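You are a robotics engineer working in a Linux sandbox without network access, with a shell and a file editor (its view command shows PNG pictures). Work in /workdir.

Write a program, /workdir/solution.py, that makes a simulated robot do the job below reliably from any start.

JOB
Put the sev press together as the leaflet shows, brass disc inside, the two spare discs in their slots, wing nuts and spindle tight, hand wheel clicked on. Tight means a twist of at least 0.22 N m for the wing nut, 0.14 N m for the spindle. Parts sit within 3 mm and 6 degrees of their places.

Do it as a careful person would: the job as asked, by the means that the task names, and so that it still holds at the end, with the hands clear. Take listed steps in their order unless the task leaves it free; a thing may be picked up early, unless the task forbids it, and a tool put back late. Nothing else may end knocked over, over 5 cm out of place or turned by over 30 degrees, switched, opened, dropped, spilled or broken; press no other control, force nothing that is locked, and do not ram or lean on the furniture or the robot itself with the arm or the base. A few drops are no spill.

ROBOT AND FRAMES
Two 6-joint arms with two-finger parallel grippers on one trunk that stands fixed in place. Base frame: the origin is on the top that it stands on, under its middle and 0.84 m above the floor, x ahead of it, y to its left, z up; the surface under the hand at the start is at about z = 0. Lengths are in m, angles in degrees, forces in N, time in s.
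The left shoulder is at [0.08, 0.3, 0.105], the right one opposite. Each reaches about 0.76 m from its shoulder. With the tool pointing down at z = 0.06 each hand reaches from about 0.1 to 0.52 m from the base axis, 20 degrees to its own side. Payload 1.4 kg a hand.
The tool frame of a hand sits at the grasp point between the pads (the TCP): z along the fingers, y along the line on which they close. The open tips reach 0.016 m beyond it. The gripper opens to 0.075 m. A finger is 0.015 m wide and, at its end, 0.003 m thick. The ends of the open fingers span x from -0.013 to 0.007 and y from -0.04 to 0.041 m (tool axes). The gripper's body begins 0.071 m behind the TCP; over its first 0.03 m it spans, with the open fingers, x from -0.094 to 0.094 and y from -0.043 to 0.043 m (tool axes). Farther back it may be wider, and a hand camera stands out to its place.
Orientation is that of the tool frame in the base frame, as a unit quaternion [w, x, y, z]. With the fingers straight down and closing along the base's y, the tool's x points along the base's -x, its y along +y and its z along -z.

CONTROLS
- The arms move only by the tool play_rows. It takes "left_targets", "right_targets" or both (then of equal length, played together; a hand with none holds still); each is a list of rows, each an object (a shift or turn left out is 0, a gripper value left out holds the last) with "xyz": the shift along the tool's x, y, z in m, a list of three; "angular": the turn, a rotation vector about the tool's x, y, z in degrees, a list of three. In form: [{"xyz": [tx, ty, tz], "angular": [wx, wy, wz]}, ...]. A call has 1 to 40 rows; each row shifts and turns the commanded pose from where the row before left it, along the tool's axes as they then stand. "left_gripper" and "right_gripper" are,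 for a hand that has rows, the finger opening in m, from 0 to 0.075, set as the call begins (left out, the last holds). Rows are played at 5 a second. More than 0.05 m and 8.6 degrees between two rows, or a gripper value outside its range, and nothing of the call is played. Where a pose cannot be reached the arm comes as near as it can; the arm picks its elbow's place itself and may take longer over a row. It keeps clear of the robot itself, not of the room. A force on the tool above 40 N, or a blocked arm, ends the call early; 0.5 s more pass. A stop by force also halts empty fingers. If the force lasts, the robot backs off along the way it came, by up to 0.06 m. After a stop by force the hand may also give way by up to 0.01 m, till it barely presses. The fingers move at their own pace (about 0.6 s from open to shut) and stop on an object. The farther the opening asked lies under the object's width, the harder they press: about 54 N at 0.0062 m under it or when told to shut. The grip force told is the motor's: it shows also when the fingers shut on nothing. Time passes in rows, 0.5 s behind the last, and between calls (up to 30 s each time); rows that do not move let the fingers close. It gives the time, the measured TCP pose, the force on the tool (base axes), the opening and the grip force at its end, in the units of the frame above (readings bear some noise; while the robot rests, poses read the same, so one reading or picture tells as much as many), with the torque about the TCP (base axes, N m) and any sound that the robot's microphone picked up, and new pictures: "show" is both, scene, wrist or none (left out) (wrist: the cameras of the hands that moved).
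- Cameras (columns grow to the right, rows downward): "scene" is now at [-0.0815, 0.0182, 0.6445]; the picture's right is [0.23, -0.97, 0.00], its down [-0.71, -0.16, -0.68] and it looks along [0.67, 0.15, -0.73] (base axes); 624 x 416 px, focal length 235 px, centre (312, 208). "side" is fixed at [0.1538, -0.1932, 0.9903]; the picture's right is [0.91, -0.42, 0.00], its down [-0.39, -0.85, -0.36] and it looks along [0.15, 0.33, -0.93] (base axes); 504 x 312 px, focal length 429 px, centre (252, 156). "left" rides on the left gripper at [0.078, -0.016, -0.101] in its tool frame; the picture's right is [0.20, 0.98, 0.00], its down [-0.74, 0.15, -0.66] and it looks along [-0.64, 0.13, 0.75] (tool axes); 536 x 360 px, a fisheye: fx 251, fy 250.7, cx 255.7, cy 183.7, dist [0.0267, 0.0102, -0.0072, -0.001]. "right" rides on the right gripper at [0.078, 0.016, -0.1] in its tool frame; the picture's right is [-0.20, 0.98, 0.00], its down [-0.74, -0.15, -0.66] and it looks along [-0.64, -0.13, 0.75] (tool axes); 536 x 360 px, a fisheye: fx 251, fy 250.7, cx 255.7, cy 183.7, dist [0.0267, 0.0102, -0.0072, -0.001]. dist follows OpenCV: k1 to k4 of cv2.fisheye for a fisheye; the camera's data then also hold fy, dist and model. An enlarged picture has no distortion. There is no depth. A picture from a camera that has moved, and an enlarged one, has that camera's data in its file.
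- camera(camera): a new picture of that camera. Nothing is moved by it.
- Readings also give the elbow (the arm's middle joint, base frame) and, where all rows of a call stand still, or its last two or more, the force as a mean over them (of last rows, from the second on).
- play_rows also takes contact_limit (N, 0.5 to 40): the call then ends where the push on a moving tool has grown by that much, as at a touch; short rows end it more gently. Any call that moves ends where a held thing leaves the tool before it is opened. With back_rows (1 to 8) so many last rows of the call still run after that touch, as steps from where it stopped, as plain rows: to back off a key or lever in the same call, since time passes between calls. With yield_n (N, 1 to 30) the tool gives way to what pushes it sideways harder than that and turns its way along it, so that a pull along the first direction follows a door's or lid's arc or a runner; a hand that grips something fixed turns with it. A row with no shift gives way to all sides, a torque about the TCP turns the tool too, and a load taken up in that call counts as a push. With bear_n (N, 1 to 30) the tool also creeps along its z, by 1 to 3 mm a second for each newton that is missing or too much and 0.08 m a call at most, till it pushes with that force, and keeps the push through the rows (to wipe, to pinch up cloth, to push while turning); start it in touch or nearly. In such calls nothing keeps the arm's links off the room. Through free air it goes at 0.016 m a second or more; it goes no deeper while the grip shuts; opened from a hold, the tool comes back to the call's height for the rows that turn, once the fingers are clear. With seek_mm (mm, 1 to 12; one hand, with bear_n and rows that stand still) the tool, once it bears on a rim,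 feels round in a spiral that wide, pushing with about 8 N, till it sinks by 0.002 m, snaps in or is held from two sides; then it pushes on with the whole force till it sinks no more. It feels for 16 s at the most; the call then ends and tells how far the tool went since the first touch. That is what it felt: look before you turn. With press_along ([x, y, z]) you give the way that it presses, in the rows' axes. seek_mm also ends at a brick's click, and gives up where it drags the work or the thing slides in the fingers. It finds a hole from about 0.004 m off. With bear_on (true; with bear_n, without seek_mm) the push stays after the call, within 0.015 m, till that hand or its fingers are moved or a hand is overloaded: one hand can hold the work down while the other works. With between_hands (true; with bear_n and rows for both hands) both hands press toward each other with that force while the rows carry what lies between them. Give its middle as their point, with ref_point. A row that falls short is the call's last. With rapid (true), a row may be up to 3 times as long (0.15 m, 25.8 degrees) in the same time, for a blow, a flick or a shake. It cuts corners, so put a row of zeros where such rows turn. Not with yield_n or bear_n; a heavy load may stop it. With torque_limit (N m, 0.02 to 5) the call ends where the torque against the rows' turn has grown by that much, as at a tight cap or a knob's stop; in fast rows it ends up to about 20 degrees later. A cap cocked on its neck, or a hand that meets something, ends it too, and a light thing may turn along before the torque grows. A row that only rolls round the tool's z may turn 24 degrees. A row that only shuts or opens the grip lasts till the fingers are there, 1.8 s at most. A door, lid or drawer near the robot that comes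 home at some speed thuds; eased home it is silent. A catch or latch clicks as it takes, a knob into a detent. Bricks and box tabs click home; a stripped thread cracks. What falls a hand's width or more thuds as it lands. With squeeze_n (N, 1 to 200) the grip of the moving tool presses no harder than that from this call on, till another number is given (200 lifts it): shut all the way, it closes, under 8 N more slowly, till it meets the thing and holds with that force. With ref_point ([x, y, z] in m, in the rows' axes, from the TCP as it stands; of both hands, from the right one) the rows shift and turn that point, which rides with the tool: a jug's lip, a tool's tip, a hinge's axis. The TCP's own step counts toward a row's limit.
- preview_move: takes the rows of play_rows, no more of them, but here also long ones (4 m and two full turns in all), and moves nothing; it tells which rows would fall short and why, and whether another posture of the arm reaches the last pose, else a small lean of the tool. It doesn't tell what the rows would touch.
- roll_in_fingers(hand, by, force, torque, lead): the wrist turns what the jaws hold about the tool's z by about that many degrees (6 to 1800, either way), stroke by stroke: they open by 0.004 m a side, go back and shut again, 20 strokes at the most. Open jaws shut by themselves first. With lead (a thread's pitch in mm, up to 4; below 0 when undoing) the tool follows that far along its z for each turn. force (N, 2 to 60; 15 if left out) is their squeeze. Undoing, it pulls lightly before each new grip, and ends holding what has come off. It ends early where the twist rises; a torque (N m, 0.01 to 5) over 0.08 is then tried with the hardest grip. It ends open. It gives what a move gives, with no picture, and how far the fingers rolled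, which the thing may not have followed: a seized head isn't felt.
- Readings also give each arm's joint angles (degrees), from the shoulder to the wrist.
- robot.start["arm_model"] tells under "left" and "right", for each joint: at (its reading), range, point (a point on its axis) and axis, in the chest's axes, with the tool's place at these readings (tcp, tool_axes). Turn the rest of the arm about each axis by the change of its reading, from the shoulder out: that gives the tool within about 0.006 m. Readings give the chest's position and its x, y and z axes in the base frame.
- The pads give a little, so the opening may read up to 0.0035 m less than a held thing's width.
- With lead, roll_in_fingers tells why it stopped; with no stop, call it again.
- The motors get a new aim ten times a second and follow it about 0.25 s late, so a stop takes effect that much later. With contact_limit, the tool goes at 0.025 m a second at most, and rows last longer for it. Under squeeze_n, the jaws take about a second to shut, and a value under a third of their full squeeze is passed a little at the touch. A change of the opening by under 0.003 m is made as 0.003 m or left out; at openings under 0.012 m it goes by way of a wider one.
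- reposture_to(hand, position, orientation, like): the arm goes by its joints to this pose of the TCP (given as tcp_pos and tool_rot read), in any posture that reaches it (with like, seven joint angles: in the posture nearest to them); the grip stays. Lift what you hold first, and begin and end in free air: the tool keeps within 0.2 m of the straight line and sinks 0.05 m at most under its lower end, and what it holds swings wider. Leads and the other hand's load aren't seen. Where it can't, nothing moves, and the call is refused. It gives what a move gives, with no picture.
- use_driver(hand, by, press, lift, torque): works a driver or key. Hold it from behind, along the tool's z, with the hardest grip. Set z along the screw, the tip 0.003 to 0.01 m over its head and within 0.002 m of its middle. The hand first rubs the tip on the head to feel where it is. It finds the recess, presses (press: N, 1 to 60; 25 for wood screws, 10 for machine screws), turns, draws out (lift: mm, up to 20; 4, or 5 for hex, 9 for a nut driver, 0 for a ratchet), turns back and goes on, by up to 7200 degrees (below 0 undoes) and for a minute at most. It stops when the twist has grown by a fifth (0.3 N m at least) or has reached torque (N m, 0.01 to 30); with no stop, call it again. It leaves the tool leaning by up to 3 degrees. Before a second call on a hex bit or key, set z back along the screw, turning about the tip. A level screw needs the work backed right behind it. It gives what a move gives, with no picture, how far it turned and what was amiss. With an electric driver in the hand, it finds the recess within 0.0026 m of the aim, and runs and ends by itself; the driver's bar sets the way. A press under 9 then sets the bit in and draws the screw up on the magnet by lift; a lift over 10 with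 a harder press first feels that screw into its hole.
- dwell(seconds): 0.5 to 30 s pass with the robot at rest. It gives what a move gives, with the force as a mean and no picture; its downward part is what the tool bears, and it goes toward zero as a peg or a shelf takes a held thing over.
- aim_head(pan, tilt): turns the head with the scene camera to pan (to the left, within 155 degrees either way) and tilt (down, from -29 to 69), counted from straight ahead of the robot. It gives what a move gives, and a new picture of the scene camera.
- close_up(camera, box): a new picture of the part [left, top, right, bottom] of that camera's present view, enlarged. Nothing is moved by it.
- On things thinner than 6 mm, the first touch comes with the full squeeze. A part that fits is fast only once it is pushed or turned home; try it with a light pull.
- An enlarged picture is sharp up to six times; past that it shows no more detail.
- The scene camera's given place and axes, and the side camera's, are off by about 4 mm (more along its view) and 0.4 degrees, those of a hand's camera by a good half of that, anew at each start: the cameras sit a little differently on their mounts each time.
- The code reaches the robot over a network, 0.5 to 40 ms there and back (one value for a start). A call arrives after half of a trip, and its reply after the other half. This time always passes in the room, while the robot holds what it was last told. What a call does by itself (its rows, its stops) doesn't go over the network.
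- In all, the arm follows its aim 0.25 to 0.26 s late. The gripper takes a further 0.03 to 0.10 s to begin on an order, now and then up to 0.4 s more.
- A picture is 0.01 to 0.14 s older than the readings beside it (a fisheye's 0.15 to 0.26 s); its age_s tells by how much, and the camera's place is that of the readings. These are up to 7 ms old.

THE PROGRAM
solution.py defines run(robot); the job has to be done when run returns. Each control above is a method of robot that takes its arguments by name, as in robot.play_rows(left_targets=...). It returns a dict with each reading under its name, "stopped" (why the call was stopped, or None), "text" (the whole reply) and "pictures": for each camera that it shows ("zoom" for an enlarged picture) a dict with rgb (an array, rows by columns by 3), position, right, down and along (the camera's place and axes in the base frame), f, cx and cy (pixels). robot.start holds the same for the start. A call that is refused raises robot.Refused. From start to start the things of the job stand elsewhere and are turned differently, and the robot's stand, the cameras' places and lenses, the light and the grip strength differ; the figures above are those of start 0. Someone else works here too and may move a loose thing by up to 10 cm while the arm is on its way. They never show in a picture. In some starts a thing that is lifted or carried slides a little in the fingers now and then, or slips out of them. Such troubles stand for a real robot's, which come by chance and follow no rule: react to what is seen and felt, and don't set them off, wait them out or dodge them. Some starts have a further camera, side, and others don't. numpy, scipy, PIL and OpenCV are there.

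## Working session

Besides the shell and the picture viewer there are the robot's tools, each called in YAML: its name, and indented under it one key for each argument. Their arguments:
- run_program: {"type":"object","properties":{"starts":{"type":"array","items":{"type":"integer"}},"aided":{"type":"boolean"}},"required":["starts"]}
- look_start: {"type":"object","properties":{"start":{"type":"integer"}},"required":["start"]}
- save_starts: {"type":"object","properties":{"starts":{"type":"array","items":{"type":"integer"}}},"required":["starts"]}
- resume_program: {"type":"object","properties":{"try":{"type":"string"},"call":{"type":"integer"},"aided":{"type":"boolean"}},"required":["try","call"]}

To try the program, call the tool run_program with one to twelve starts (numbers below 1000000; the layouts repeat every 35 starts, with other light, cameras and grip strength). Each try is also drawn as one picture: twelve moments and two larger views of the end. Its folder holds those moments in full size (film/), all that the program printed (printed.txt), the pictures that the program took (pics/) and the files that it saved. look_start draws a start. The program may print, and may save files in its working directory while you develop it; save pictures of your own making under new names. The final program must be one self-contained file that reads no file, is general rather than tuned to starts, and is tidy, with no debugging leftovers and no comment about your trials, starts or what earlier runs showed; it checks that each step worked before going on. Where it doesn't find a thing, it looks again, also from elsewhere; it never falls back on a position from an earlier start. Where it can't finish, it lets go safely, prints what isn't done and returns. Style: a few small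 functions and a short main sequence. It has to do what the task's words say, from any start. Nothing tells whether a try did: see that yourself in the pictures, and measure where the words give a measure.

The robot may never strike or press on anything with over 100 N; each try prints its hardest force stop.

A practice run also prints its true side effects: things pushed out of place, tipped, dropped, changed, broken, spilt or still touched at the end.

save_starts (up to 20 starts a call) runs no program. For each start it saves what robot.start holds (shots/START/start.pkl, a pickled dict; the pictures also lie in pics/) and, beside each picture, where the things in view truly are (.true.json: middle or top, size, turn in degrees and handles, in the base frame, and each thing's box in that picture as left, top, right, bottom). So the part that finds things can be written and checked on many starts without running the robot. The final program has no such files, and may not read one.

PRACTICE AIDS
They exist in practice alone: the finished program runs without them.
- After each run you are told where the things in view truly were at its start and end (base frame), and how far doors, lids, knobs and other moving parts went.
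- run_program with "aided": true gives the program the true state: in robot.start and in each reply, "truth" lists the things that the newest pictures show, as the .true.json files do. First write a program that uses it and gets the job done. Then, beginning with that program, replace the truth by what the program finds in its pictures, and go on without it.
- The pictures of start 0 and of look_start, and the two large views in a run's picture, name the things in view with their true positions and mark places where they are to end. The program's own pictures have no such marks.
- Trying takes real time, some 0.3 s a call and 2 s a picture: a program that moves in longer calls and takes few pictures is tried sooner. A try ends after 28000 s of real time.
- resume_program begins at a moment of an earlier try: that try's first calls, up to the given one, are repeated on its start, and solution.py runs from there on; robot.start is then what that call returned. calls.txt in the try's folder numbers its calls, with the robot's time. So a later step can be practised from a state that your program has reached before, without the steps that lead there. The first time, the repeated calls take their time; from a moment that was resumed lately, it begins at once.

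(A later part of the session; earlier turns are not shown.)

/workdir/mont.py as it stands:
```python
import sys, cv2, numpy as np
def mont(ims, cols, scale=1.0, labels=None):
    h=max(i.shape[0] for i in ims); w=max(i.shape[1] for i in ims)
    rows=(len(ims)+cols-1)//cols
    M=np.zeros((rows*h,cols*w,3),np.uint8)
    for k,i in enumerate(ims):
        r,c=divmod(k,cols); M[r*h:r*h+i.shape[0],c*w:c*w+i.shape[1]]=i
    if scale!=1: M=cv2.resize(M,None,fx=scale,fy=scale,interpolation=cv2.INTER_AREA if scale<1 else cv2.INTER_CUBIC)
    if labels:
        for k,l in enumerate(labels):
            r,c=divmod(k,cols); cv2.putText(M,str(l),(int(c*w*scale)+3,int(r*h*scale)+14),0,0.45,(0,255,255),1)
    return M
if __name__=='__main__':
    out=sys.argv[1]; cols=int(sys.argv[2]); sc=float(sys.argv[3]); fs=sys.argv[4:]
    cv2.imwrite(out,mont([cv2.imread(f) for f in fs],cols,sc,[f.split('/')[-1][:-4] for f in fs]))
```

```bash
cd /workdir; cat skills.py; cat dbg.py; cat solution.py
```

```text
from hand import *

ROUND = np.arange(-180, 180, 10)


class Grip:
    """How a part is taken: a point of the part goes to a spot of the pads, as seen at the part's seat."""

    def __init__(self, point, yaw, lean, width, spot=(0, 8), tilt=0, squeeze=30, turns=ROUND):
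        self.point, self.width, self.squeeze, self.turns = np.array(point, float), width, squeeze, turns
        self.spot = np.array([spot[0], 0, spot[1]], float)
        self.axes = frame(point, (0, 0, yaw))
        self.tool = tool_pose(point, yaw, lean, tilt) @ frame(-self.spot)


GRIPS = {
    'bowl': Grip((-32.4, 8.7, 19), -105, 0, 1, tilt=15),
    'disc': Grip((0, 0, 40), 0, 0, 3, turns=(0, 180)),
    'spacer': Grip((0, 0, 43), -30, 38, 19.7, spot=(0, 9)),
    'cradle': Grip((0, 0, 13), -65, 21, 59.5, spot=(1, 12), turns=(0, 180)),
    'brass disc': Grip((0, 0, 2.2), 0, 5, 51, spot=(2, 14.5)),
    'ring': Grip((0, 0, 2.7), 0, 5, 51, spot=(2, 14.5), squeeze=4),
    'barrel': Grip((0, 0, 58), -40, 18, 51),
    'piston': Grip((0, 0, 47), -40, 26, 14, spot=(0, 10)),
    'bridge': Grip((0, 0, 14), -62, 27, 25.8, spot=(2, 13), turns=(0, 180)),
    'nut': Grip((0, 0, 7), 0, 28, 14.4, spot=(2, 13), turns=(0, 180)),
    'spindle': Grip((0, 0, 39), 15, 30, 26.7, spot=(0, 9), turns=np.arange(-180, 180, 30)),
    'wheel': Grip((0, 0, 16), -35, 30, 45, spot=(0, 9), turns=np.arange(-180, 180, 45)),
}


def grip_of(name):
    return GRIPS[HOLDERS[name][0]]


def best_turn(scene, name, opening):
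    """Of the turns that leave a part looking the same, the one with the most room for the hand."""
    grip, part = grip_of(name), scene.pose(name)
    turns = sorted(grip.turns, key=lambda turn: abs(yaw_of(part @ spin(turn) @ grip.axes)))
    for margin in (14, 9, 5, 2, 0):
        obstacles = Obstacles(scene, opening, margin, without=[name])
        for turn in turns:
            poses = [raised(part @ spin(turn) @ grip.tool, height) for height in (0, 20, 45)]
            if all(map(obstacles.clear_for, poses)) and obstacles.reached(poses):
                return turn
    raise Trouble(f'no room to take the {name}')


def spot_on(scene, name):
    corners = np.concatenate([solid.corners for solid in scene.shape[name]])
    centre = (corners.min(0) + corners.max(0)) / 2
    return apply(scene.pose(name), centre), norm(corners - centre, axis=1).max() + 12


def pick(hand, name):
    scene, grip = hand.scene, grip_of(name)
    opening = min(grip.width + 16, 75)
    turn = spin(best_turn(scene, name, opening))
    scene.put(name, scene.parent[name], scene.local[name] @ turn, STANDING)
    hand.travel(raised(scene.pose(name) @ grip.tool, 45), opening)
    hand.look(spot_on(scene, name))
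    hand.move(raised(scene.pose(name) @ grip.tool, 12), step=12, rest=1)
    hand.look(spot_on(scene, name))
    hand.settle(raised(scene.pose(name) @ grip.tool, 8), [grip.spot], 0.8)
    hand.move(scene.pose(name) @ grip.tool, step=5)
    hand.settle(scene.pose(name) @ grip.tool, [grip.spot], 0.6, 5)
    hand.play([], width=0, rest=6, squeeze_n=grip.squeeze)
    held = inv(hand.pose) @ scene.pose(name)
    held[1, 3] -= apply(held, grip.point)[1]
    scene.put(name, 'tool', held, (0.4, 0.2, 0.4, 0.7, 1.5, 1), grip.axes)
    hand.look(spot_on(scene, name))
    hand.move(raised(hand.pose, 45), step=12)


class Seat:
    """Where a part ends on the base. Heights of its foot: clear of all, where it starts in, where it is let go."""

    def __init__(self, x, y, z, clear, entry, release, yaw=0, tilt=0, keys=((0, 0, 0),)):
        self.pose, self.clear, self.entry, self.release = frame((x, y, z), (0, 0, yaw)), clear, entry, release
        self.tilt, self.keys = frame(turn=(tilt, 0, 0)), np.array(keys, float)

    def at(self, height):
        return raised(self.pose, height - self.pose[2, 3]) @ self.tilt


HOLES = ((0, POST_Y, 0), (0, -POST_Y, 0))
SEATS = {
    'bowl': Seat(0, 0, 20, 45, 22, 20),
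    'star disc': Seat(-48, 32, 20, 45, 35, 22, yaw=-90, tilt=5),
    'ribbon disc': Seat(-48, -32, 20, 45, 35, 22, yaw=-90, tilt=5),
    'first spacer': Seat(0, -POST_Y, 20, 186, 154.5, 42),
    'second spacer': Seat(0, POST_Y, 20, 186, 154.5, 42),
    'cradle': Seat(0, 0, 70, 186, 154.5, 80, keys=HOLES),
    'brass disc': Seat(0, 0, 76, 103, 89, 88),
    'ring': Seat(0, 0, 79, 103, 89, 88),
    'barrel': Seat(0, 0, 83, 103, 89, 83),
    'piston': Seat(0, 0, 79, 165, 152, 92),
    'bridge': Seat(0, 0, 154, 188, 177, 154, keys=HOLES),
    'first nut': Seat(0, POST_Y, 162, 190, 177, 169, yaw=15),
    'second nut': Seat(0, -POST_Y, 162, 190, 177, 169, yaw=0),
    'spindle': Seat(0, 0, 143, 185, 172, 165),
    'wheel': Seat(0, 0, 190, 218, 204, 190),
}


def on_base(scene, name):
    return inv(scene.pose('base')) @ scene.pose(name)


def insert(hand, name):
    """Carries the held part over its seat, lines it up and lowers it in."""
    scene, seat, grip = hand.scene, SEATS[name], grip_of(name)

    def goal(height):
        return scene.pose('base') @ seat.at(height) @ inv(scene.local[name])

    def line_up(height, within):
        return hand.settle(goal(height), apply(scene.local[name], seat.keys), within, 15)

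    def look():
        hand.look(spot_on(scene, name), (apply(scene.pose('base') @ seat.at(seat.entry), seat.keys[0]), 30))

    hand.travel(goal(seat.clear))
    scene.doubt(name, (0.5, 0.1, 0.5, 0.3, 2, 0.5), grip.axes)
    look()
    line_up(seat.clear - 4, 1.2)
    for attempt in range(4):
        hand.move(goal(seat.entry + 4), step=5, rest=1)
        look()
        line_up(seat.entry + 2, 0.4)
        depth = max(seat.release, seat.entry - 7)
        hand.move(goal(depth - 4), step=2, touching=True, rest=1)
        if on_base(scene, name)[2, 3] < depth + 2:
            break
    else:
        raise Trouble(f'the {name} does not go in')
    hand.move(goal(seat.release - 3), step=6, touching=True, rest=1)


def let_go(hand, name, rise=25):
    scene, seat = hand.scene, SEATS[name]
    hand.move(hand.pose, touching=True)
    hand.play([], width=grip_of(name).width + 8, rest=2, touching=True)
    scene.put(name, 'base', seat.pose, (0.7, 0.7, 1.5, 1.5, 1.5, 2))
    hand.move(raised(hand.pose, rise), step=8, rest=1)
    hand.look(spot_on(scene, name))


def place(hand, name):
    pick(hand, name)
    insert(hand, name)
    let_go(hand, name)
# development helpers: overlays, truth comparison, saving state
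import pickle, time, sys, os
import hand as H
from hand import *
from mont import mont
np.set_printoptions(precision=2,suppress=True,linewidth=200)
N=[0]; T0=time.time()
def overlay(scene,pic,names=None):
    im=pic.data['rgb'][...,::-1].copy(); im=cv2.convertScaleAbs(im,alpha=max(1,95/im.mean()))
    view=inv(scene.pose('camera'))
    for n,(P,_) in scene.visible_edges(pic,names or list(k for k in scene.shape if k!='fingers'),5).items():
        for u,v in (pic.project(apply(view@scene.pose(n),P))-.5).round().astype(int): im[v,u]=(255,0,255)
    return im
def rel(scene,name,to='base'):
    E=inv(scene.pose(to))@scene.pose(name); return np.r_[E[:3,3],turn_of(E)]
def vec(E): return np.r_[E[:3,3],turn_of(E)]
def truth(reply): return {t['name']+str(i if t['name'] in('wing nut','black spacer') else ''):t for i,t in enumerate(reply.get('truth') or [])}
def state(hand):
    return pickle.dumps({k:v for k,v in vars(hand).items() if k not in('robot','seen','reply')})
_look=Hand.look
def look(self,*a,**k):
    before=state(self); p0=self.pose; f=_look(self,*a,**k); N[0]+=1; os.makedirs('ov',exist_ok=True)
    cv2.imwrite(f'ov/{N[0]:03d}.jpg',mont([overlay(self.scene,p) for p in self.seen],len(self.seen)),[1,92])
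    pickle.dump(dict(before=before,pics=[p.data for p in self.seen],kw=k),open(f'ov/{N[0]:03d}.pkl','wb'))
    print(f"look {N[0]} t={self.reply['time']:.0f} d={vec(inv(p0)@self.pose)}",' '.join(f'{n[:3]+n[-2:]}:{v*100:.0f}' for n,v in sorted(f.items())),file=open('looks.txt','a'))
    return f
Hand.look=look

def log(*a): print(*a,file=open('trace.txt','a'))
def fmt(v,n=1): return '['+' '.join(f'{x:.{n}f}' for x in v)+']'
_play=Hand.play
def play(self,poses,width=None,rest=0,**k):
    st=_play(self,poses,width,rest,**k); S=self.scene; r=self.reply
    held=[n for n in HOLDERS if S.parent[n]=='tool']; n=held[0] if held else 'tool'
    who=sys._getframe(1).f_code.co_name; who=sys._getframe(2).f_code.co_name if who=='move' else who
    log(f"#{self.robot.n} t{r['time']:.0f} {who} n{len(poses)} {n} {fmt(rel(S,n))} miss {fmt((self.pose-poses[-1])[:3,3]) if len(poses) else ''} w{self.width:.1f}/{r['left_grip_force']:.0f} F{fmt(r['left_wrist_force'])} Tz{r['left_wrist_torque'][2]}",st or '',*[f'{k}:{v}' for k,v in r.items() if 'reach' in k or 'sound' in k or 'heard' in k])
    if st: print('STOP',self.robot.n,st)
    return st
Hand.play=play
def look2(self,*a,**k):
    f=look(self,*a,**k); S=self.scene; n=CUR[0]
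    if n: log(f"   look {N[0]} {n} fit {f.get(n,0):.2f} base {f.get('base',0):.2f} at {fmt(rel(S,n))}", f"inhand {fmt(np.r_[apply(S.local[n],K.grip_of(n).point)-K.grip_of(n).spot,turn_of(S.local[n]@K.grip_of(n).tool)])}" if S.parent[n]=='tool' else '')
    return f
Hand.look=look2; CUR=[None]
import skills as K
class Proxy:
    def __init__(s,r,n=0): s.r=r; s.n=n; s.start=r.start; s.Refused=r.Refused
    def __getattr__(s,k):
        def f(**a): s.n+=1; return getattr(s.r,k)(**a)
        return f
def checkpoint(h,name):
    CUR[0]=name; pickle.dump((h.robot.n,N[0],state(h)),open(f'ck_{name}.pkl','wb')); log('=====',name,h.robot.n,f'real {time.time()-T0:.0f}'); print('==',name,'call',h.robot.n,'t',h.reply['time'],flush=True)
def restore(robot,path):
    n,N[0],st=pickle.load(open(path,'rb')); h=Hand.__new__(Hand); vars(h).update(pickle.loads(st)); h.robot=Proxy(robot,n); h.reply=robot.start
    for k in HOLDERS:
        if k in h.scene.shape: h.scene.shape[k]=SHAPES[HOLDERS[k][0]]
    return h
import sys; sys.path.insert(0,'/workdir')
from dbg import *
from skills import *
FROM=None; FIRST='bowl'; LAST='bridge'
def run(robot):
    if FROM: h=restore(robot,f'/workdir/runs/{FROM}/ck_{FIRST}.pkl')
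    else: h=Hand(Proxy(robot)); find_kit(h); gauge_camera(h); survey(h)
    L=list(SEATS)
    for n in L[L.index(FIRST):L.index(LAST)+1]:
        checkpoint(h,n); place(h,n); print(n,fmt(rel(h.scene,n)),round(h.fits.get(n,0),2))
    checkpoint(h,L[min(L.index(LAST)+1,14)])
```

```bash
cd /workdir; cat runs/012_start9/trace.txt | cut -c1-220; ls runs/012_start9 runs/012_start9/ov
```

```text
#4 t3 travel n5 tool [-69.4 240.3 164.0 0.4 177.2 0.3] miss [0.8 -1.0 -1.0] w75.0/0 F[0.5 -0.3 -0.3] Tz0.03 
#6 t5 travel n5 tool [-80.2 133.8 200.8 49.9 160.8 -5.7] miss [-0.2 2.5 0.9] w75.0/0 F[0.7 0.7 0.4] Tz0.03 
#8 t7 travel n5 tool [-89.4 10.2 151.2 93.1 146.0 -6.2] miss [0.3 -1.2 1.2] w75.0/0 F[-1.3 0.8 0.1] Tz0.02 
===== bowl 9 real 9
#10 t12 travel n17 tool [-97.7 265.0 80.3 52.1 -166.5 -21.1] miss [2.3 -0.7 0.7] w16.5/0 F[-0.1 -0.7 0.3] Tz-0.02 
   look 5 bowl fit 0.82 base 0.00 at [-120.5 294.8 7.8 -0.0 0.0 141.2] 
#13 t13 pick n3 tool [-101.9 266.2 45.4 53.9 -165.2 -21.7] miss [-2.4 -0.1 -1.1] w16.5/0 F[-0.9 1.1 1.3] Tz-0.01 
   look 6 bowl fit 0.79 base 0.00 at [-120.5 294.8 7.8 -0.0 0.0 141.3] 
#16 t14 settle n1 tool [-100.8 266.0 43.8 54.2 -165.1 -21.4] miss [-0.7 -0.2 0.4] w16.5/0 F[-0.3 0.4 0.3] Tz0.0 
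#17 t15 settle n1 tool [-100.3 266.1 43.1 54.2 -165.1 -21.4] miss [-0.5 -0.1 0.2] w16.5/0 F[0.2 0.1 0.2] Tz-0.03 
#18 t16 settle n1 tool [-99.8 266.2 42.0 54.2 -165.1 -21.4] miss [-0.2 0.1 -0.7] w16.5/0 F[-0.5 0.3 0.7] Tz-0.02 
#19 t16 pick n2 tool [-98.5 265.6 35.6 54.2 -165.3 -21.8] miss [0.9 -0.4 1.1] w16.5/0 F[0.4 0.8 0.4] Tz0.02 
#20 t17 settle n1 tool [-98.2 266.0 34.3 54.4 -165.1 -21.8] miss [0.9 0.1 -0.6] w16.5/0 F[0.9 1.1 -0.2] Tz-0.03 
#21 t18 settle n1 tool [-99.2 266.6 34.1 54.3 -165.0 -21.8] miss [-0.2 0.5 -0.4] w16.5/0 F[0.3 -1.6 -1.3] Tz0.04 
#22 t19 settle n1 tool [-99.2 266.2 34.0 54.3 -165.0 -21.8] miss [0.1 -0.0 -0.4] w16.5/0 F[0.3 -0.6 -0.5] Tz0.03 
#23 t21 pick n0 tool [-100.9 266.7 34.5 54.0 -165.2 -22.2] miss  w4.3/30 F[0.0 0.2 1.3] Tz0.02 
   look 7 bowl fit 0.50 base 0.00 at [-118.2 297.4 7.2 -1.8 -0.4 137.7] inhand [-1.9 -0.3 -0.0 1.2 -1.8 3.2]
#26 t22 pick n4 bowl [-118.4 297.5 50.6 -1.6 -0.4 138.0] miss [0.1 0.1 -1.6] w4.3/30 F[-0.5 -0.3 -2.0] Tz-0.04 
#27 t27 travel n20 bowl [-1.9 -0.9 44.2 0.1 0.1 -0.3] miss [-1.8 -0.9 -0.8] w4.3/30 F[-0.2 0.6 -0.1] Tz0.03 
   look 8 bowl fit 0.61 base 0.57 at [-3.9 -2.0 43.6 1.0 -0.5 -1.1] inhand [-2.6 -0.7 0.7 0.9 -1.3 3.9]
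#31 t28 settle n1 bowl [0.3 -1.4 43.1 0.4 -0.6 -0.4] miss [1.3 -0.7 1.1] w4.3/30 F[0.5 -0.3 -0.6] Tz-0.04 
#32 t29 settle n1 bowl [-0.4 0.0 40.5 0.2 0.0 -0.2] miss [-0.4 0.4 -1.0] w4.3/29 F[0.5 -0.8 -0.2] Tz-0.02 
#33 t30 insert n3 bowl [1.7 0.5 28.7 -0.2 -0.2 0.1] miss [1.5 0.7 2.6] w4.3/30 F[0.8 -1.8 0.2] Tz0.0 
   look 9 bowl fit 0.62 base 0.57 at [1.5 0.4 28.8 -0.1 -0.4 0.0] inhand [-2.6 -0.7 0.8 0.8 -1.2 3.9]
#37 t31 settle n1 bowl [-0.0 0.5 25.9 -0.1 -0.4 0.0] miss [-0.5 0.3 0.5] w4.3/30 F[0.1 0.7 -0.1] Tz0.02 
#38 t32 settle n1 bowl [-0.3 1.0 23.9 -0.1 -0.3 0.0] miss [-0.3 0.8 -0.6] w4.3/30 F[0.3 0.6 -0.2] Tz-0.02 
#39 t33 settle n1 bowl [-0.2 0.7 23.7 -0.1 -0.2 0.0] miss [-0.1 0.4 -0.3] w4.3/30 F[-0.4 -0.2 0.4] Tz-0.03 
#40 t34 settle n1 bowl [0.6 -0.8 22.7 0.0 -0.2 0.1] miss [0.8 -1.1 -1.2] w4.3/29 F[-0.7 1.3 -0.6] Tz-0.01 
#41 t34 settle n1 bowl [0.8 -0.5 22.9 0.0 -0.2 0.1] miss [0.6 -0.2 -0.7] w4.3/29 F[1.0 -0.4 -0.5] Tz0.0 
#42 t35 settle n1 bowl [-0.0 -0.3 23.0 0.1 -0.2 0.1] miss [-0.2 -0.2 -0.6] w4.3/30 F[1.2 -1.0 -0.5] Tz-0.02 
#43 t36 settle n1 bowl [0.2 -0.1 23.0 0.1 -0.2 0.1] miss [0.2 -0.0 -0.7] w4.3/29 F[0.3 -0.2 -0.8] Tz-0.03 
#44 t36 settle n1 bowl [0.0 0.5 23.3 0.1 -0.2 0.1] miss [-0.1 0.5 -0.4] w4.3/29 F[0.4 -1.5 -0.8] Tz0.03 
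#45 t37 settle n1 bowl [0.0 0.5 23.3 0.1 -0.2 0.1] miss [-0.0 0.3 -0.5] w4.3/30 F[1.6 -1.4 0.0] Tz-0.02 
#46 t38 settle n1 bowl [-0.8 0.6 23.6 0.3 -0.0 0.0] miss [-0.8 0.3 -0.1] w4.3/30 F[0.2 -1.3 -0.8] Tz0.02 
#47 t39 settle n1 bowl [-0.1 0.5 24.4 0.3 -0.0 0.0] miss [0.1 0.4 0.5] w4.3/30 F[-1.0 -0.4 -0.6] Tz-0.01 
#48 t39 settle n1 bowl [-0.2 0.5 24.6 0.3 -0.0 0.0] miss [-0.2 0.3 0.5] w4.3/30 F[0.2 0.7 -1.0] Tz0.0 
#49 t40 settle n1 bowl [-0.0 0.4 24.4 0.3 -0.0 0.0] miss [0.0 0.3 0.2] w4.3/29 F[-0.1 0.9 -1.2] Tz0.0 
#50 t41 settle n1 bowl [-0.2 -0.5 25.2 0.0 -0.1 -0.0] miss [-0.1 -0.5 1.0] w4.3/30 F[0.4 0.3 -0.9] Tz0.0 
#51 t42 settle n1 bowl [0.7 0.1 24.4 0.1 -0.2 0.1] miss [0.7 0.3 0.0] w4.3/29 F[-1.8 1.7 -0.5] Tz0.04 
#52 t43 insert n5 bowl [0.9 -2.1 20.8 -0.3 -0.4 0.1] miss [0.8 -1.9 4.5] w4.3/30 F[0.9 -0.2 2.4] Tz0.01 
#53 t44 insert n1 bowl [0.8 -2.2 20.9 -0.3 -0.4 0.1] miss [0.7 -2.0 3.6] w4.3/30 F[-0.4 -0.3 2.1] Tz0.03 
#54 t45 let_go n1 bowl [0.4 -3.0 21.1 -0.4 -0.3 0.1] miss [-0.3 -0.8 0.2] w4.3/29 F[0.4 -0.1 -0.6] Tz0.02 
#55 t46 let_go n0 bowl [0.9 -3.1 21.2 -0.6 -0.5 0.2] miss  w8.5/0 F[0.0 -0.5 -0.4] Tz-0.01 
#56 t48 let_go n4 tool [-32.6 8.0 72.1 128.1 106.3 14.8] miss [0.5 -0.7 -1.4] w8.5/0 F[-0.1 0.2 -0.9] Tz0.01 
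   look 10 bowl fit 0.84 base 0.62 at [1.1 0.0 22.2 0.1 0.4 0.2] 
===== star disc 58 real 66
#59 t52 travel n17 tool [40.0 133.7 103.8 0.1 179.3 -0.6] miss [-1.4 -2.1 3.0] w18.5/0 F[-2.8 1.4 -1.4] Tz-0.05 
   look 11 star disc fit 0.79 base 0.60 at [41.4 135.3 7.9 -0.1 -0.1 0.1] 
#62 t54 pick n4 tool [43.0 136.6 69.9 -0.4 179.6 -0.4] miss [1.6 1.3 2.0] w18.5/0 F[-1.0 -0.3 0.3] Tz0.01 
   look 12 star disc fit 0.78 base 0.65 at [41.5 135.3 7.9 -0.1 -0.1 0.1] 
#65 t55 settle n1 tool [42.7 135.9 64.0 -0.3 179.9 -0.4] miss [0.9 0.3 -1.6] w18.5/0 F[0.0 0.7 1.7] Tz-0.01 
#66 t56 settle n1 tool [41.7 134.7 63.4 -0.3 179.9 -0.4] miss [-0.0 -0.9 -0.5] w18.5/0 F[2.4 0.2 0.2] Tz-0.04 
#67 t56 settle n1 tool [41.7 135.5 63.2 -0.5 179.9 -0.4] miss [0.3 0.3 -0.5] w18.5/0 F[2.3 -1.1 0.2] Tz0.0 
#68 t57 pick n2 tool [41.2 135.3 57.2 -0.3 179.9 -0.5] miss [-0.1 -0.1 1.3] w18.5/0 F[0.4 -0.8 -0.3] Tz0.02 
#69 t58 settle n1 tool [41.1 135.4 56.2 -0.5 179.9 -0.5] miss [-0.3 0.0 -0.1] w18.5/0 F[-0.1 0.6 0.5] Tz-0.04 
#70 t61 pick n0 tool [40.6 135.5 53.7 0.5 -179.6 0.4] miss  w2.3/32 F[0.7 -0.4 -0.1] Tz-0.03 
   look 13 star disc fit 0.89 base 0.60 at [41.1 135.8 7.9 -0.4 0.8 0.2] inhand [-0.6 0.1 -2.2 0.2 0.4 0.1]
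#73 t62 pick n4 star disc [40.6 135.4 48.6 -0.3 1.2 0.1] miss [0.0 -0.6 -4.3] w2.3/32 F[-0.2 0.1 -0.9] Tz0.01 
#74 t66 travel n15 star disc [-48.8 32.3 48.4 3.9 -4.2 -89.8] miss [-0.9 0.3 3.4] w2.2/31 F[1.3 -1.1 -0.4] Tz0.01 
   look 14 star disc fit 0.82 base 0.46 at [-48.8 39.4 45.0 11.1 1.7 -88.6] inhand [1.4 -0.3 0.3 -0.3 8.7 -0.2]
#78 t67 settle n1 star disc [-48.4 34.7 40.8 6.6 -1.7 -89.8] miss [-0.2 -0.0 -1.4] w2.2/31 F[0.2 -1.6 -1.1] Tz0.0 
#79 t68 settle n1 star disc [-47.9 33.4 41.1 4.9 -3.1 -90.1] miss [0.1 0.4 0.1] w2.2/31 F[0.7 0.2 -0.5] Tz0.02 
#80 t69 settle n1 star disc [-47.5 31.7 41.2 4.1 -3.8 -90.0] miss [0.5 -0.6 0.2] w2.2/31 F[0.9 -0.1 -0.2] Tz-0.02 
#81 t70 insert n1 star disc [-48.1 32.0 40.1 3.6 -3.9 -89.9] miss [0.1 0.2 1.1] w2.2/32 F[-0.1 -0.7 0.3] Tz0.01 
   look 15 star disc fit 0.84 base 0.53 at [-48.4 32.4 41.3 3.7 -3.6 -90.2] inhand [1.4 -0.4 0.3 -0.4 8.7 -0.2]
#85 t71 settle n1 star disc [-48.0 32.0 39.2 3.7 -3.7 -90.2] miss [0.1 -0.1 1.0] w2.2/32 F[-1.3 0.7 0.0] Tz-0.02 
#86 t72 settle n1 star disc [-48.2 32.3 38.1 3.7 -3.7 -90.2] miss [-0.2 0.3 0.5] w2.2/31 F[0.6 -1.5 1.2] Tz-0.01 
#87 t72 settle n1 star disc [-48.3 32.1 38.0 3.7 -3.7 -90.2] miss [-0.2 -0.0 0.7] w2.2/32 F[0.0 1.4 -0.3] Tz-0.04 
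#88 t73 settle n1 star disc [-48.1 32.3 37.9 3.7 -3.7 -90.2] miss [-0.0 0.2 0.6] w2.2/31 F[-0.9 -0.8 1.5] Tz0.02 
#89 t74 settle n1 star disc [-48.3 32.1 38.0 3.7 -3.7 -90.2] miss [-0.3 -0.0 0.8] w2.2/31 F[0.6 -0.4 1.4] Tz-0.02 
#90 t74 settle n1 star disc [-48.1 32.3 37.9 3.7 -3.7 -90.2] miss [0.0 0.2 0.6] w2.2/32 F[-0.5 -0.7 2.3] Tz0.02 
#91 t75 settle n1 star disc [-48.0 32.4 37.9 3.7 -3.7 -90.2] miss [0.0 0.3 0.7] w2.2/31 F[0.4 -0.1 3.3] Tz0.0 
#92 t76 settle n1 star disc [-48.0 32.4 37.8 3.7 -3.7 -90.2] miss [0.0 0.2 0.6] w2.2/32 F[0.1 -0.8 3.5] Tz-0.03 
#93 t77 settle n1 star disc [-48.3 32.0 37.8 3.7 -3.7 -90.2] miss [-0.3 -0.2 0.6] w2.2/31 F[0.2 -0.4 3.3] Tz0.0 
#94 t77 settle n1 star disc [-48.3 31.9 37.9 3.7 -3.7 -90.2] miss [-0.2 -0.1 0.7] w2.2/31 F[-0.4 0.9 2.7] Tz-0.02 
#95 t78 settle n1 star disc [-48.2 32.1 37.8 3.7 -3.7 -90.2] miss [-0.1 0.1 0.6] w2.2/31 F[-0.1 -1.1 3.8] Tz0.01 
#96 t79 settle n1 star disc [-48.2 32.1 37.8 3.7 -3.7 -90.2] miss [-0.1 0.0 0.6] w2.2/31 F[0.4 -0.3 3.3] Tz0.0 
#97 t80 settle n1 star disc [-48.1 32.1 37.7 3.7 -3.7 -90.2] miss [-0.0 0.0 0.5] w2.2/31 F[-0.6 -1.1 4.9] Tz0.05 
#98 t80 settle n1 star disc [-48.0 32.0 37.7 3.7 -3.7 -90.2] miss [0.0 0.0 0.5] w2.2/31 F[-0.2 -0.7 7.5] Tz0.01 
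#99 t81 settle n1 star disc [-48.0 32.0 37.7 3.7 -3.7 -90.2] miss [0.0 0.0 0.5] w2.2/32 F[0.5 -0.1 5.4] Tz0.02 
#100 t83 insert n7 star disc [-47.4 31.9 36.7 3.8 -5.6 -89.7] miss [-0.3 0.9 12.6] w2.2/32 F[-1.9 0.2 11.6] Tz0.01 
#101 t85 insert n4 star disc [-47.6 31.8 37.0 3.7 -5.1 -89.9] miss [-0.1 0.6 -2.0] w2.2/31 F[-2.1 1.8 1.8] Tz0.0 
   look 16 star disc fit 0.84 base 0.55 at [-48.0 32.2 38.2 3.7 -5.2 -89.9] inhand [1.4 -0.4 0.4 -0.3 8.7 -0.2]
#105 t86 settle n1 star disc [-47.6 32.6 38.2 3.7 -4.2 -89.8] miss [0.5 0.6 0.9] w2.2/31 F[-2.1 1.1 5.0] Tz-0.01 
#106 t86 settle n1 star disc [-48.4 31.5 38.3 3.7 -4.1 -90.0] miss [-0.5 -0.7 0.9] w2.2/31 F[-1.4 0.6 5.4] Tz-0.01 
#107 t87 settle n1 star disc [-47.7 32.1 38.5 3.7 -4.2 -89.8] miss [0.4 0.4 1.1] w2.2/31 F[-2.0 0.8 5.2] Tz-0.02 
#108 t88 settle n1 star disc [-47.8 31.9 38.5 3.7 -4.2 -89.8] miss [0.1 -0.1 1.0] w2.2/31 F[-0.2 0.6 5.5] Tz0.01 
#109 t89 settle n1 star disc [-47.7 32.0 38.4 3.7 -4.2 -89.8] miss [0.3 0.1 0.9] w2.2/32 F[-0.4 0.6 6.6] Tz-0.01 
#110 t89 settle n1 star disc [-48.5 31.5 38.5 3.8 -4.3 -89.9] miss [-0.7 -0.6 1.1] w2.2/31 F[0.8 -1.1 8.0] Tz-0.03 
#111 t90 settle n1 star disc [-48.0 31.9 38.3 3.8 -4.3 -89.9] miss [0.1 0.1 0.8] w2.2/31 F[-0.4 -0.1 8.5] Tz0.02 
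#112 t91 settle n1 star disc [-48.0 31.9 38.3 3.8 -4.3 -89.9] miss [-0.0 -0.0 0.9] w2.2/31 F[0.1 1.0 9.6] Tz-0.01 
#113 t92 settle n1 star disc [-47.8 31.8 38.2 3.8 -4.3 -89.8] miss [0.2 -0.1 0.8] w2.2/31 F[-0.8 0.0 9.5] Tz-0.02 
#114 t92 settle n1 star disc [-47.5 32.0 38.1 3.8 -4.3 -89.8] miss [0.4 0.1 0.7] w2.2/31 F[-1.8 -0.6 10.5] Tz0.04 
#115 t93 settle n1 star disc [-47.6 31.8 38.1 3.8 -4.5 -89.7] miss [0.2 -0.1 0.7] w2.2/31 F[0.0 0.7 11.2] Tz-0.01 
#116 t94 settle n1 star disc [-47.9 31.7 37.8 3.6 -4.8 -89.8] miss [-0.2 0.0 0.5] w2.2/31 F[-2.1 2.0 9.1] Tz0.0 
#117 t94 settle n1 star disc [-47.6 31.7 37.8 4.0 -4.4 -89.7] miss [0.2 -0.2 0.6] w2.2/31 F[-2.3 1.3 9.9] Tz0.0 
#118 t95 settle n1 star disc [-47.8 31.5 37.9 4.0 -4.4 -89.7] miss [0.1 -0.4 0.7] w2.2/31 F[-1.6 0.9 10.8] Tz-0.02 
#119 t96 settle n1 star disc [-47.7 31.5 37.8 4.0 -4.4 -89.7] miss [0.3 -0.3 0.5] w2.2/31 F[-1.7 0.4 9.5] Tz-0.01 
#120 t98 insert n7 star disc [-47.0 31.4 37.0 4.2 -5.3 -89.7] miss [0.1 -0.0 12.9] w2.2/31 F[-2.9 1.5 17.8] Tz-0.02 
#121 t100 insert n4 star disc [-47.0 31.5 37.4 4.1 -4.8 -89.8] miss [0.5 -0.1 -1.6] w2.2/31 F[-3.5 2.0 7.6] Tz0.04 
   look 17 star disc fit 0.76 base 0.55 at [-47.2 31.5 38.3 4.4 -4.6 -89.9] inhand [1.4 -0.4 0.4 -0.3 8.8 -0.1]
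#125 t101 settle n1 star disc [-47.2 31.5 38.2 4.3 -4.0 -89.9] miss [0.6 -0.6 0.8] w2.2/32 F[-2.6 0.1 10.4] Tz0.01 
#126 t102 settle n1 star disc [-47.1 31.4 38.3 4.3 -4.0 -89.9] miss [0.7 -0.3 1.0] w2.2/31 F[-1.9 0.1 10.2] Tz0.01 
#127 t102 settle n1 star disc [-47.1 31.4 38.3 4.3 -4.3 -89.9] miss [0.5 -0.2 0.9] w2.2/31 F[-0.9 0.0 11.8] Tz0.0 
#128 t103 settle n1 star disc [-47.2 31.2 38.2 4.2 -4.5 -89.9] miss [0.5 -0.5 0.8] w2.2/32 F[-1.1 0.4 11.0] Tz0.03 
#129 t104 settle n1 star disc [-47.4 31.3 38.1 4.2 -4.7 -89.9] miss [0.3 -0.3 0.7] w2.2/32 F[-1.1 0.1 12.6] Tz0.01 
#130 t104 settle n1 star disc [-47.3 31.3 38.0 4.2 -4.7 -89.9] miss [0.2 -0.3 0.6] w2.2/31 F[-2.4 1.0 12.3] Tz0.02 
#131 t105 settle n1 star disc [-47.2 31.3 38.0 4.1 -4.1 -89.9] miss [0.7 -0.5 0.7] w2.2/31 F[-2.1 0.5 12.8] Tz0.0 
#132 t106 settle n1 star disc [-47.2 31.4 38.0 4.1 -4.2 -89.8] miss [0.5 -0.3 0.7] w2.2/31 F[-2.5 1.3 13.0] Tz-0.02 
#133 t107 settle n1 star disc [-47.2 31.3 37.9 4.1 -4.2 -89.8] miss [0.6 -0.5 0.6] w2.2/31 F[-2.2 -0.7 12.9] Tz-0.02 
#134 t107 settle n1 star disc [-47.2 31.2 37.7 4.1 -4.7 -89.9] miss [0.3 -0.3 0.4] w2.2/31 F[-1.6 0.4 13.9] Tz-0.02 
#135 t108 settle n1 star disc [-47.3 31.3 37.7 4.0 -4.2 -90.3] miss [0.5 -0.4 0.4] w2.2/32 F[-1.4 1.1 13.4] Tz0.0 
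#136 t109 settle n1 star disc [-47.2 31.3 37.7 4.0 -4.2 -90.3] miss [0.6 -0.5 0.5] w2.2/31 F[-2.6 0.5 13.2] Tz0.03 
#137 t110 settle n1 star disc [-47.3 31.3 37.7 4.0 -4.2 -90.3] miss [0.5 -0.5 0.5] w2.2/31 F[-1.7 -0.7 13.9] Tz-0.01 
#138 t110 settle n1 star disc [-47.1 31.2 37.7 4.1 -4.6 -90.2] miss [0.4 -0.4 0.4] w2.2/31 F[-1.6 -0.9 14.2] Tz0.0 
#139 t111 settle n1 star disc [-47.1 31.4 37.5 4.1 -4.5 -90.1] miss [0.4 -0.2 0.3] w2.2/31 F[-2.6 0.7 12.4] Tz0.01 
#140 t113 insert n7 star disc [-47.0 30.7 36.9 3.9 -5.1 -90.0] miss [0.5 -0.6 12.8] w2.2/31 F[-2.9 0.2 21.3] Tz-0.01 
#141 t115 insert n4 star disc [-47.0 31.0 37.7 3.8 -4.1 -90.1] miss [1.0 -0.8 -1.4] w2.2/31 F[-1.5 0.0 12.4] Tz0.01 
   look 18 star disc fit 0.81 base 0.54 at [-46.8 30.8 38.1 4.0 -4.3 -90.0] inhand [1.4 -0.4 0.4 -0.3 8.8 -0.1]
#145 t116 settle n1 star disc [-46.7 30.7 38.1 4.0 -4.6 -90.0] miss [0.9 -0.8 0.8] w2.2/32 F[-1.7 -0.4 14.1] Tz0.01 
#146 t116 settle n1 star disc [-46.9 30.8 38.0 3.9 -5.0 -89.9] miss [0.6 -0.6 0.6] w2.2/31 F[-1.4 -0.8 14.8] Tz0.0 
#147 t117 settle n1 star disc [-46.9 30.9 37.9 3.9 -4.4 -89.7] miss [0.7 -0.7 0.6] w2.2/31 F[-2.4 0.3 15.0] Tz0.0 
#148 t118 settle n1 star disc [-46.9 30.9 37.9 3.9 -4.8 -89.6] miss [0.6 -0.5 0.6] w2.2/32 F[-0.8 -0.6 15.3] Tz0.04 
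#149 t119 settle n1 star disc [-46.9 30.9 37.8 3.9 -4.2 -89.9] miss [0.8 -0.7 0.6] w2.2/32 F[-0.5 0.6 14.2] Tz0.02 
#150 t119 settle n1 star disc [-46.8 31.0 37.8 3.9 -4.6 -90.0] miss [0.7 -0.4 0.5] w2.2/31 F[-2.1 -0.4 15.2] Tz0.0 
#151 t120 settle n1 star disc [-47.0 31.1 37.7 3.9 -4.8 -90.0] miss [0.6 -0.4 0.4] w2.2/31 F[-0.9 -0.1 15.8] Tz0.01 
#152 t121 settle n1 star disc [-47.0 31.1 37.7 3.9 -4.6 -90.0] miss [0.5 -0.4 0.4] w2.2/31 F[-2.1 1.0 16.0] Tz-0.02 
#153 t122 settle n1 star disc [-47.1 31.1 37.7 3.9 -4.6 -90.0] miss [0.6 -0.6 0.5] w2.2/31 F[-2.2 -0.8 15.5] Tz-0.03 
#154 t122 settle n1 star disc [-46.9 31.0 37.5 3.9 -4.9 -89.9] miss [0.7 -0.5 0.3] w2.2/32 F[-0.2 1.3 16.1] Tz-0.01 
#155 t123 settle n1 star disc [-47.2 30.9 37.5 3.8 -4.5 -89.8] miss [0.4 -0.5 0.3] w2.2/32 F[-1.6 0.1 15.4] Tz-0.02 
#156 t124 settle n1 star disc [-47.1 31.1 37.5 3.9 -4.5 -89.8] miss [0.6 -0.6 0.3] w2.2/32 F[-1.4 -0.9 16.4] Tz0.02 
#157 t124 settle n1 star disc [-47.1 31.1 37.5 3.9 -4.5 -89.8] miss [0.7 -0.6 0.3] w2.2/32 F[-1.7 -1.4 16.9] Tz-0.03 
#158 t125 settle n1 star disc [-47.2 31.1 37.4 3.8 -4.9 -89.8] miss [0.4 -0.4 0.2] w2.2/31 F[-1.0 -0.6 17.3] Tz0.0 
#159 t126 settle n1 star disc [-47.4 31.2 37.4 3.9 -4.8 -90.0] miss [0.1 -0.2 0.2] w2.2/31 F[-0.7 -0.8 15.3] Tz-0.02 
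#160 t128 insert n7 star disc [-47.8 31.6 35.8 4.1 -5.0 -89.9] miss [-0.4 -0.0 11.8] w2.2/31 F[-2.7 -0.6 23.7] Tz-0.01 
runs/012_start9:
calls.txt
ck_bowl.pkl
ck_star disc.pkl
film
film.png
looks.txt
ov
pics
printed.txt
solution.py
trace.txt

runs/012_start9/ov:
001.jpg
001.pkl
002.jpg
002.pkl
003.jpg
003.pkl
004.jpg
004.pkl
005.jpg
005.pkl
006.jpg
006.pkl
007.jpg
007.pkl
008.jpg
008.pkl
009.jpg
009.pkl
010.jpg
010.pkl
011.jpg
011.pkl
012.jpg
012.pkl
013.jpg
013.pkl
014.jpg
014.pkl
015.jpg
015.pkl
016.jpg
016.pkl
017.jpg
017.pkl
018.jpg
018.pkl
```

View /workdir/start0/pics/000_scene.png

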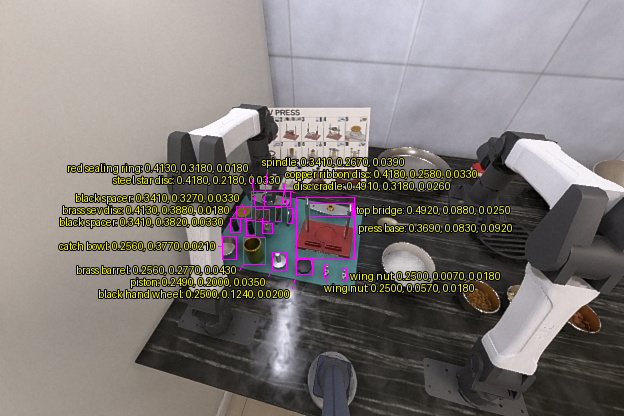

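```bash
cd /workdir; python mont.py tmp/a.png 1 1 runs/012_start9/ov/009.jpg runs/012_start9/ov/010.jpg runs/012_start9/ov/015.jpg; python -c "
import cv2; print(cv2.imread('tmp/a.png').shape)"
```

```text
(1608, 1608, 3)
```

View /workdir/tmp/a.png

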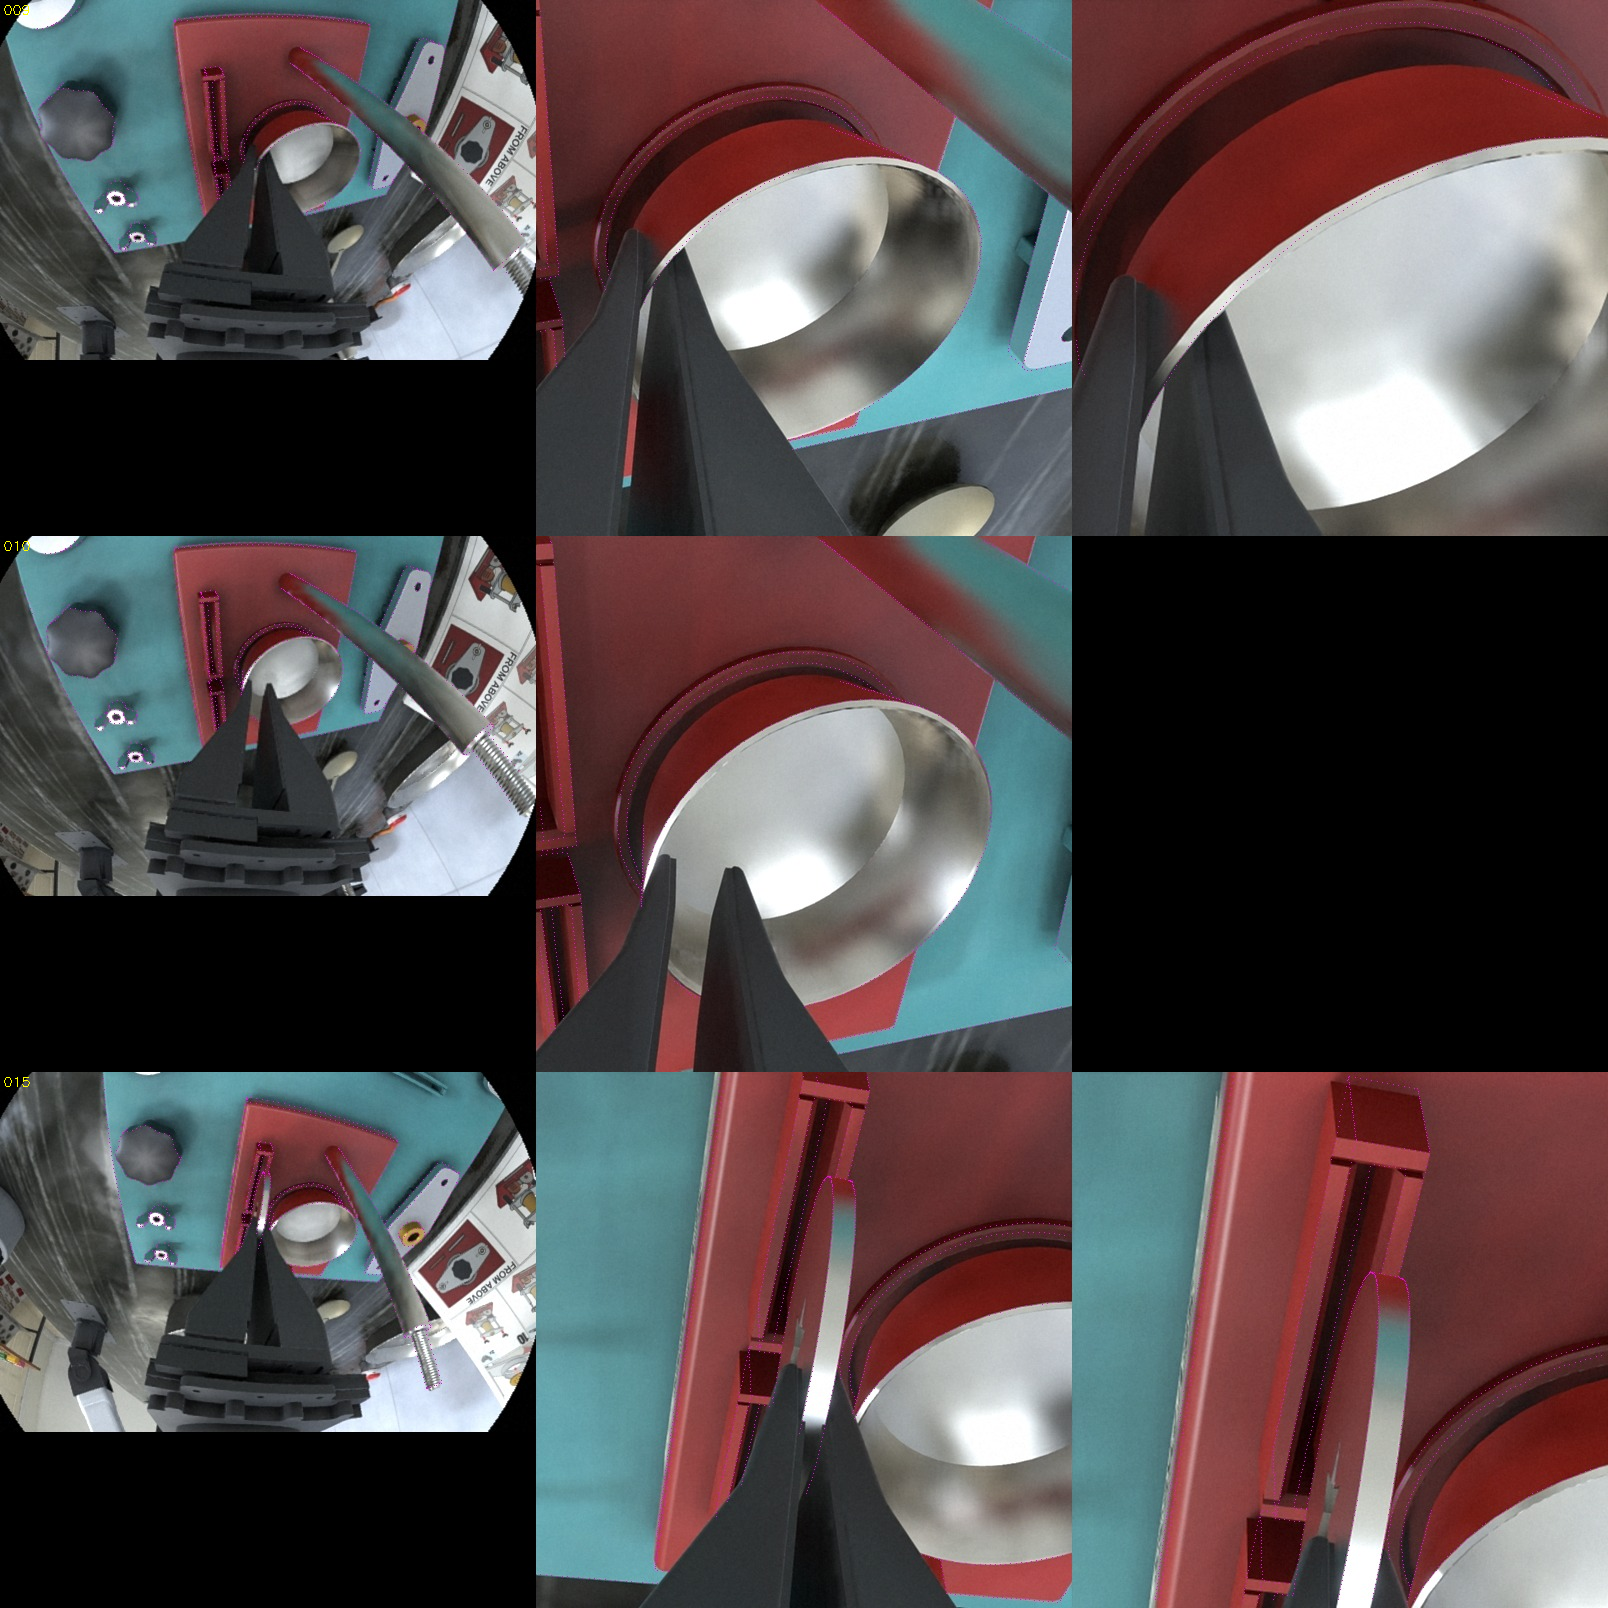

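```bash
cd /workdir; cat > t12.py <<'E'
import pickle,sys,cv2,numpy as np
from mont import mont
ims=[]
for a in sys.argv[2:]:
    run,k,i=a.split(':')
    import glob
    d=pickle.load(open(glob.glob(f'runs/{run}*/ov/{int(k):03d}.pkl')[0],'rb'))
    im=d['pics'][int(i)]['rgb'][...,::-1].copy()
    im=cv2.convertScaleAbs(im,alpha=max(1,110/im.mean()))
    ims.append(cv2.resize(im,None,fx=float(sys.argv[1]),fy=float(sys.argv[1]),interpolation=cv2.INTER_CUBIC))
cv2.imwrite('tmp/a.png',mont(ims,min(len(ims),2)))
E
python t12.py 1.5 012:14:2 012:18:2
```

```text
(no output)
```

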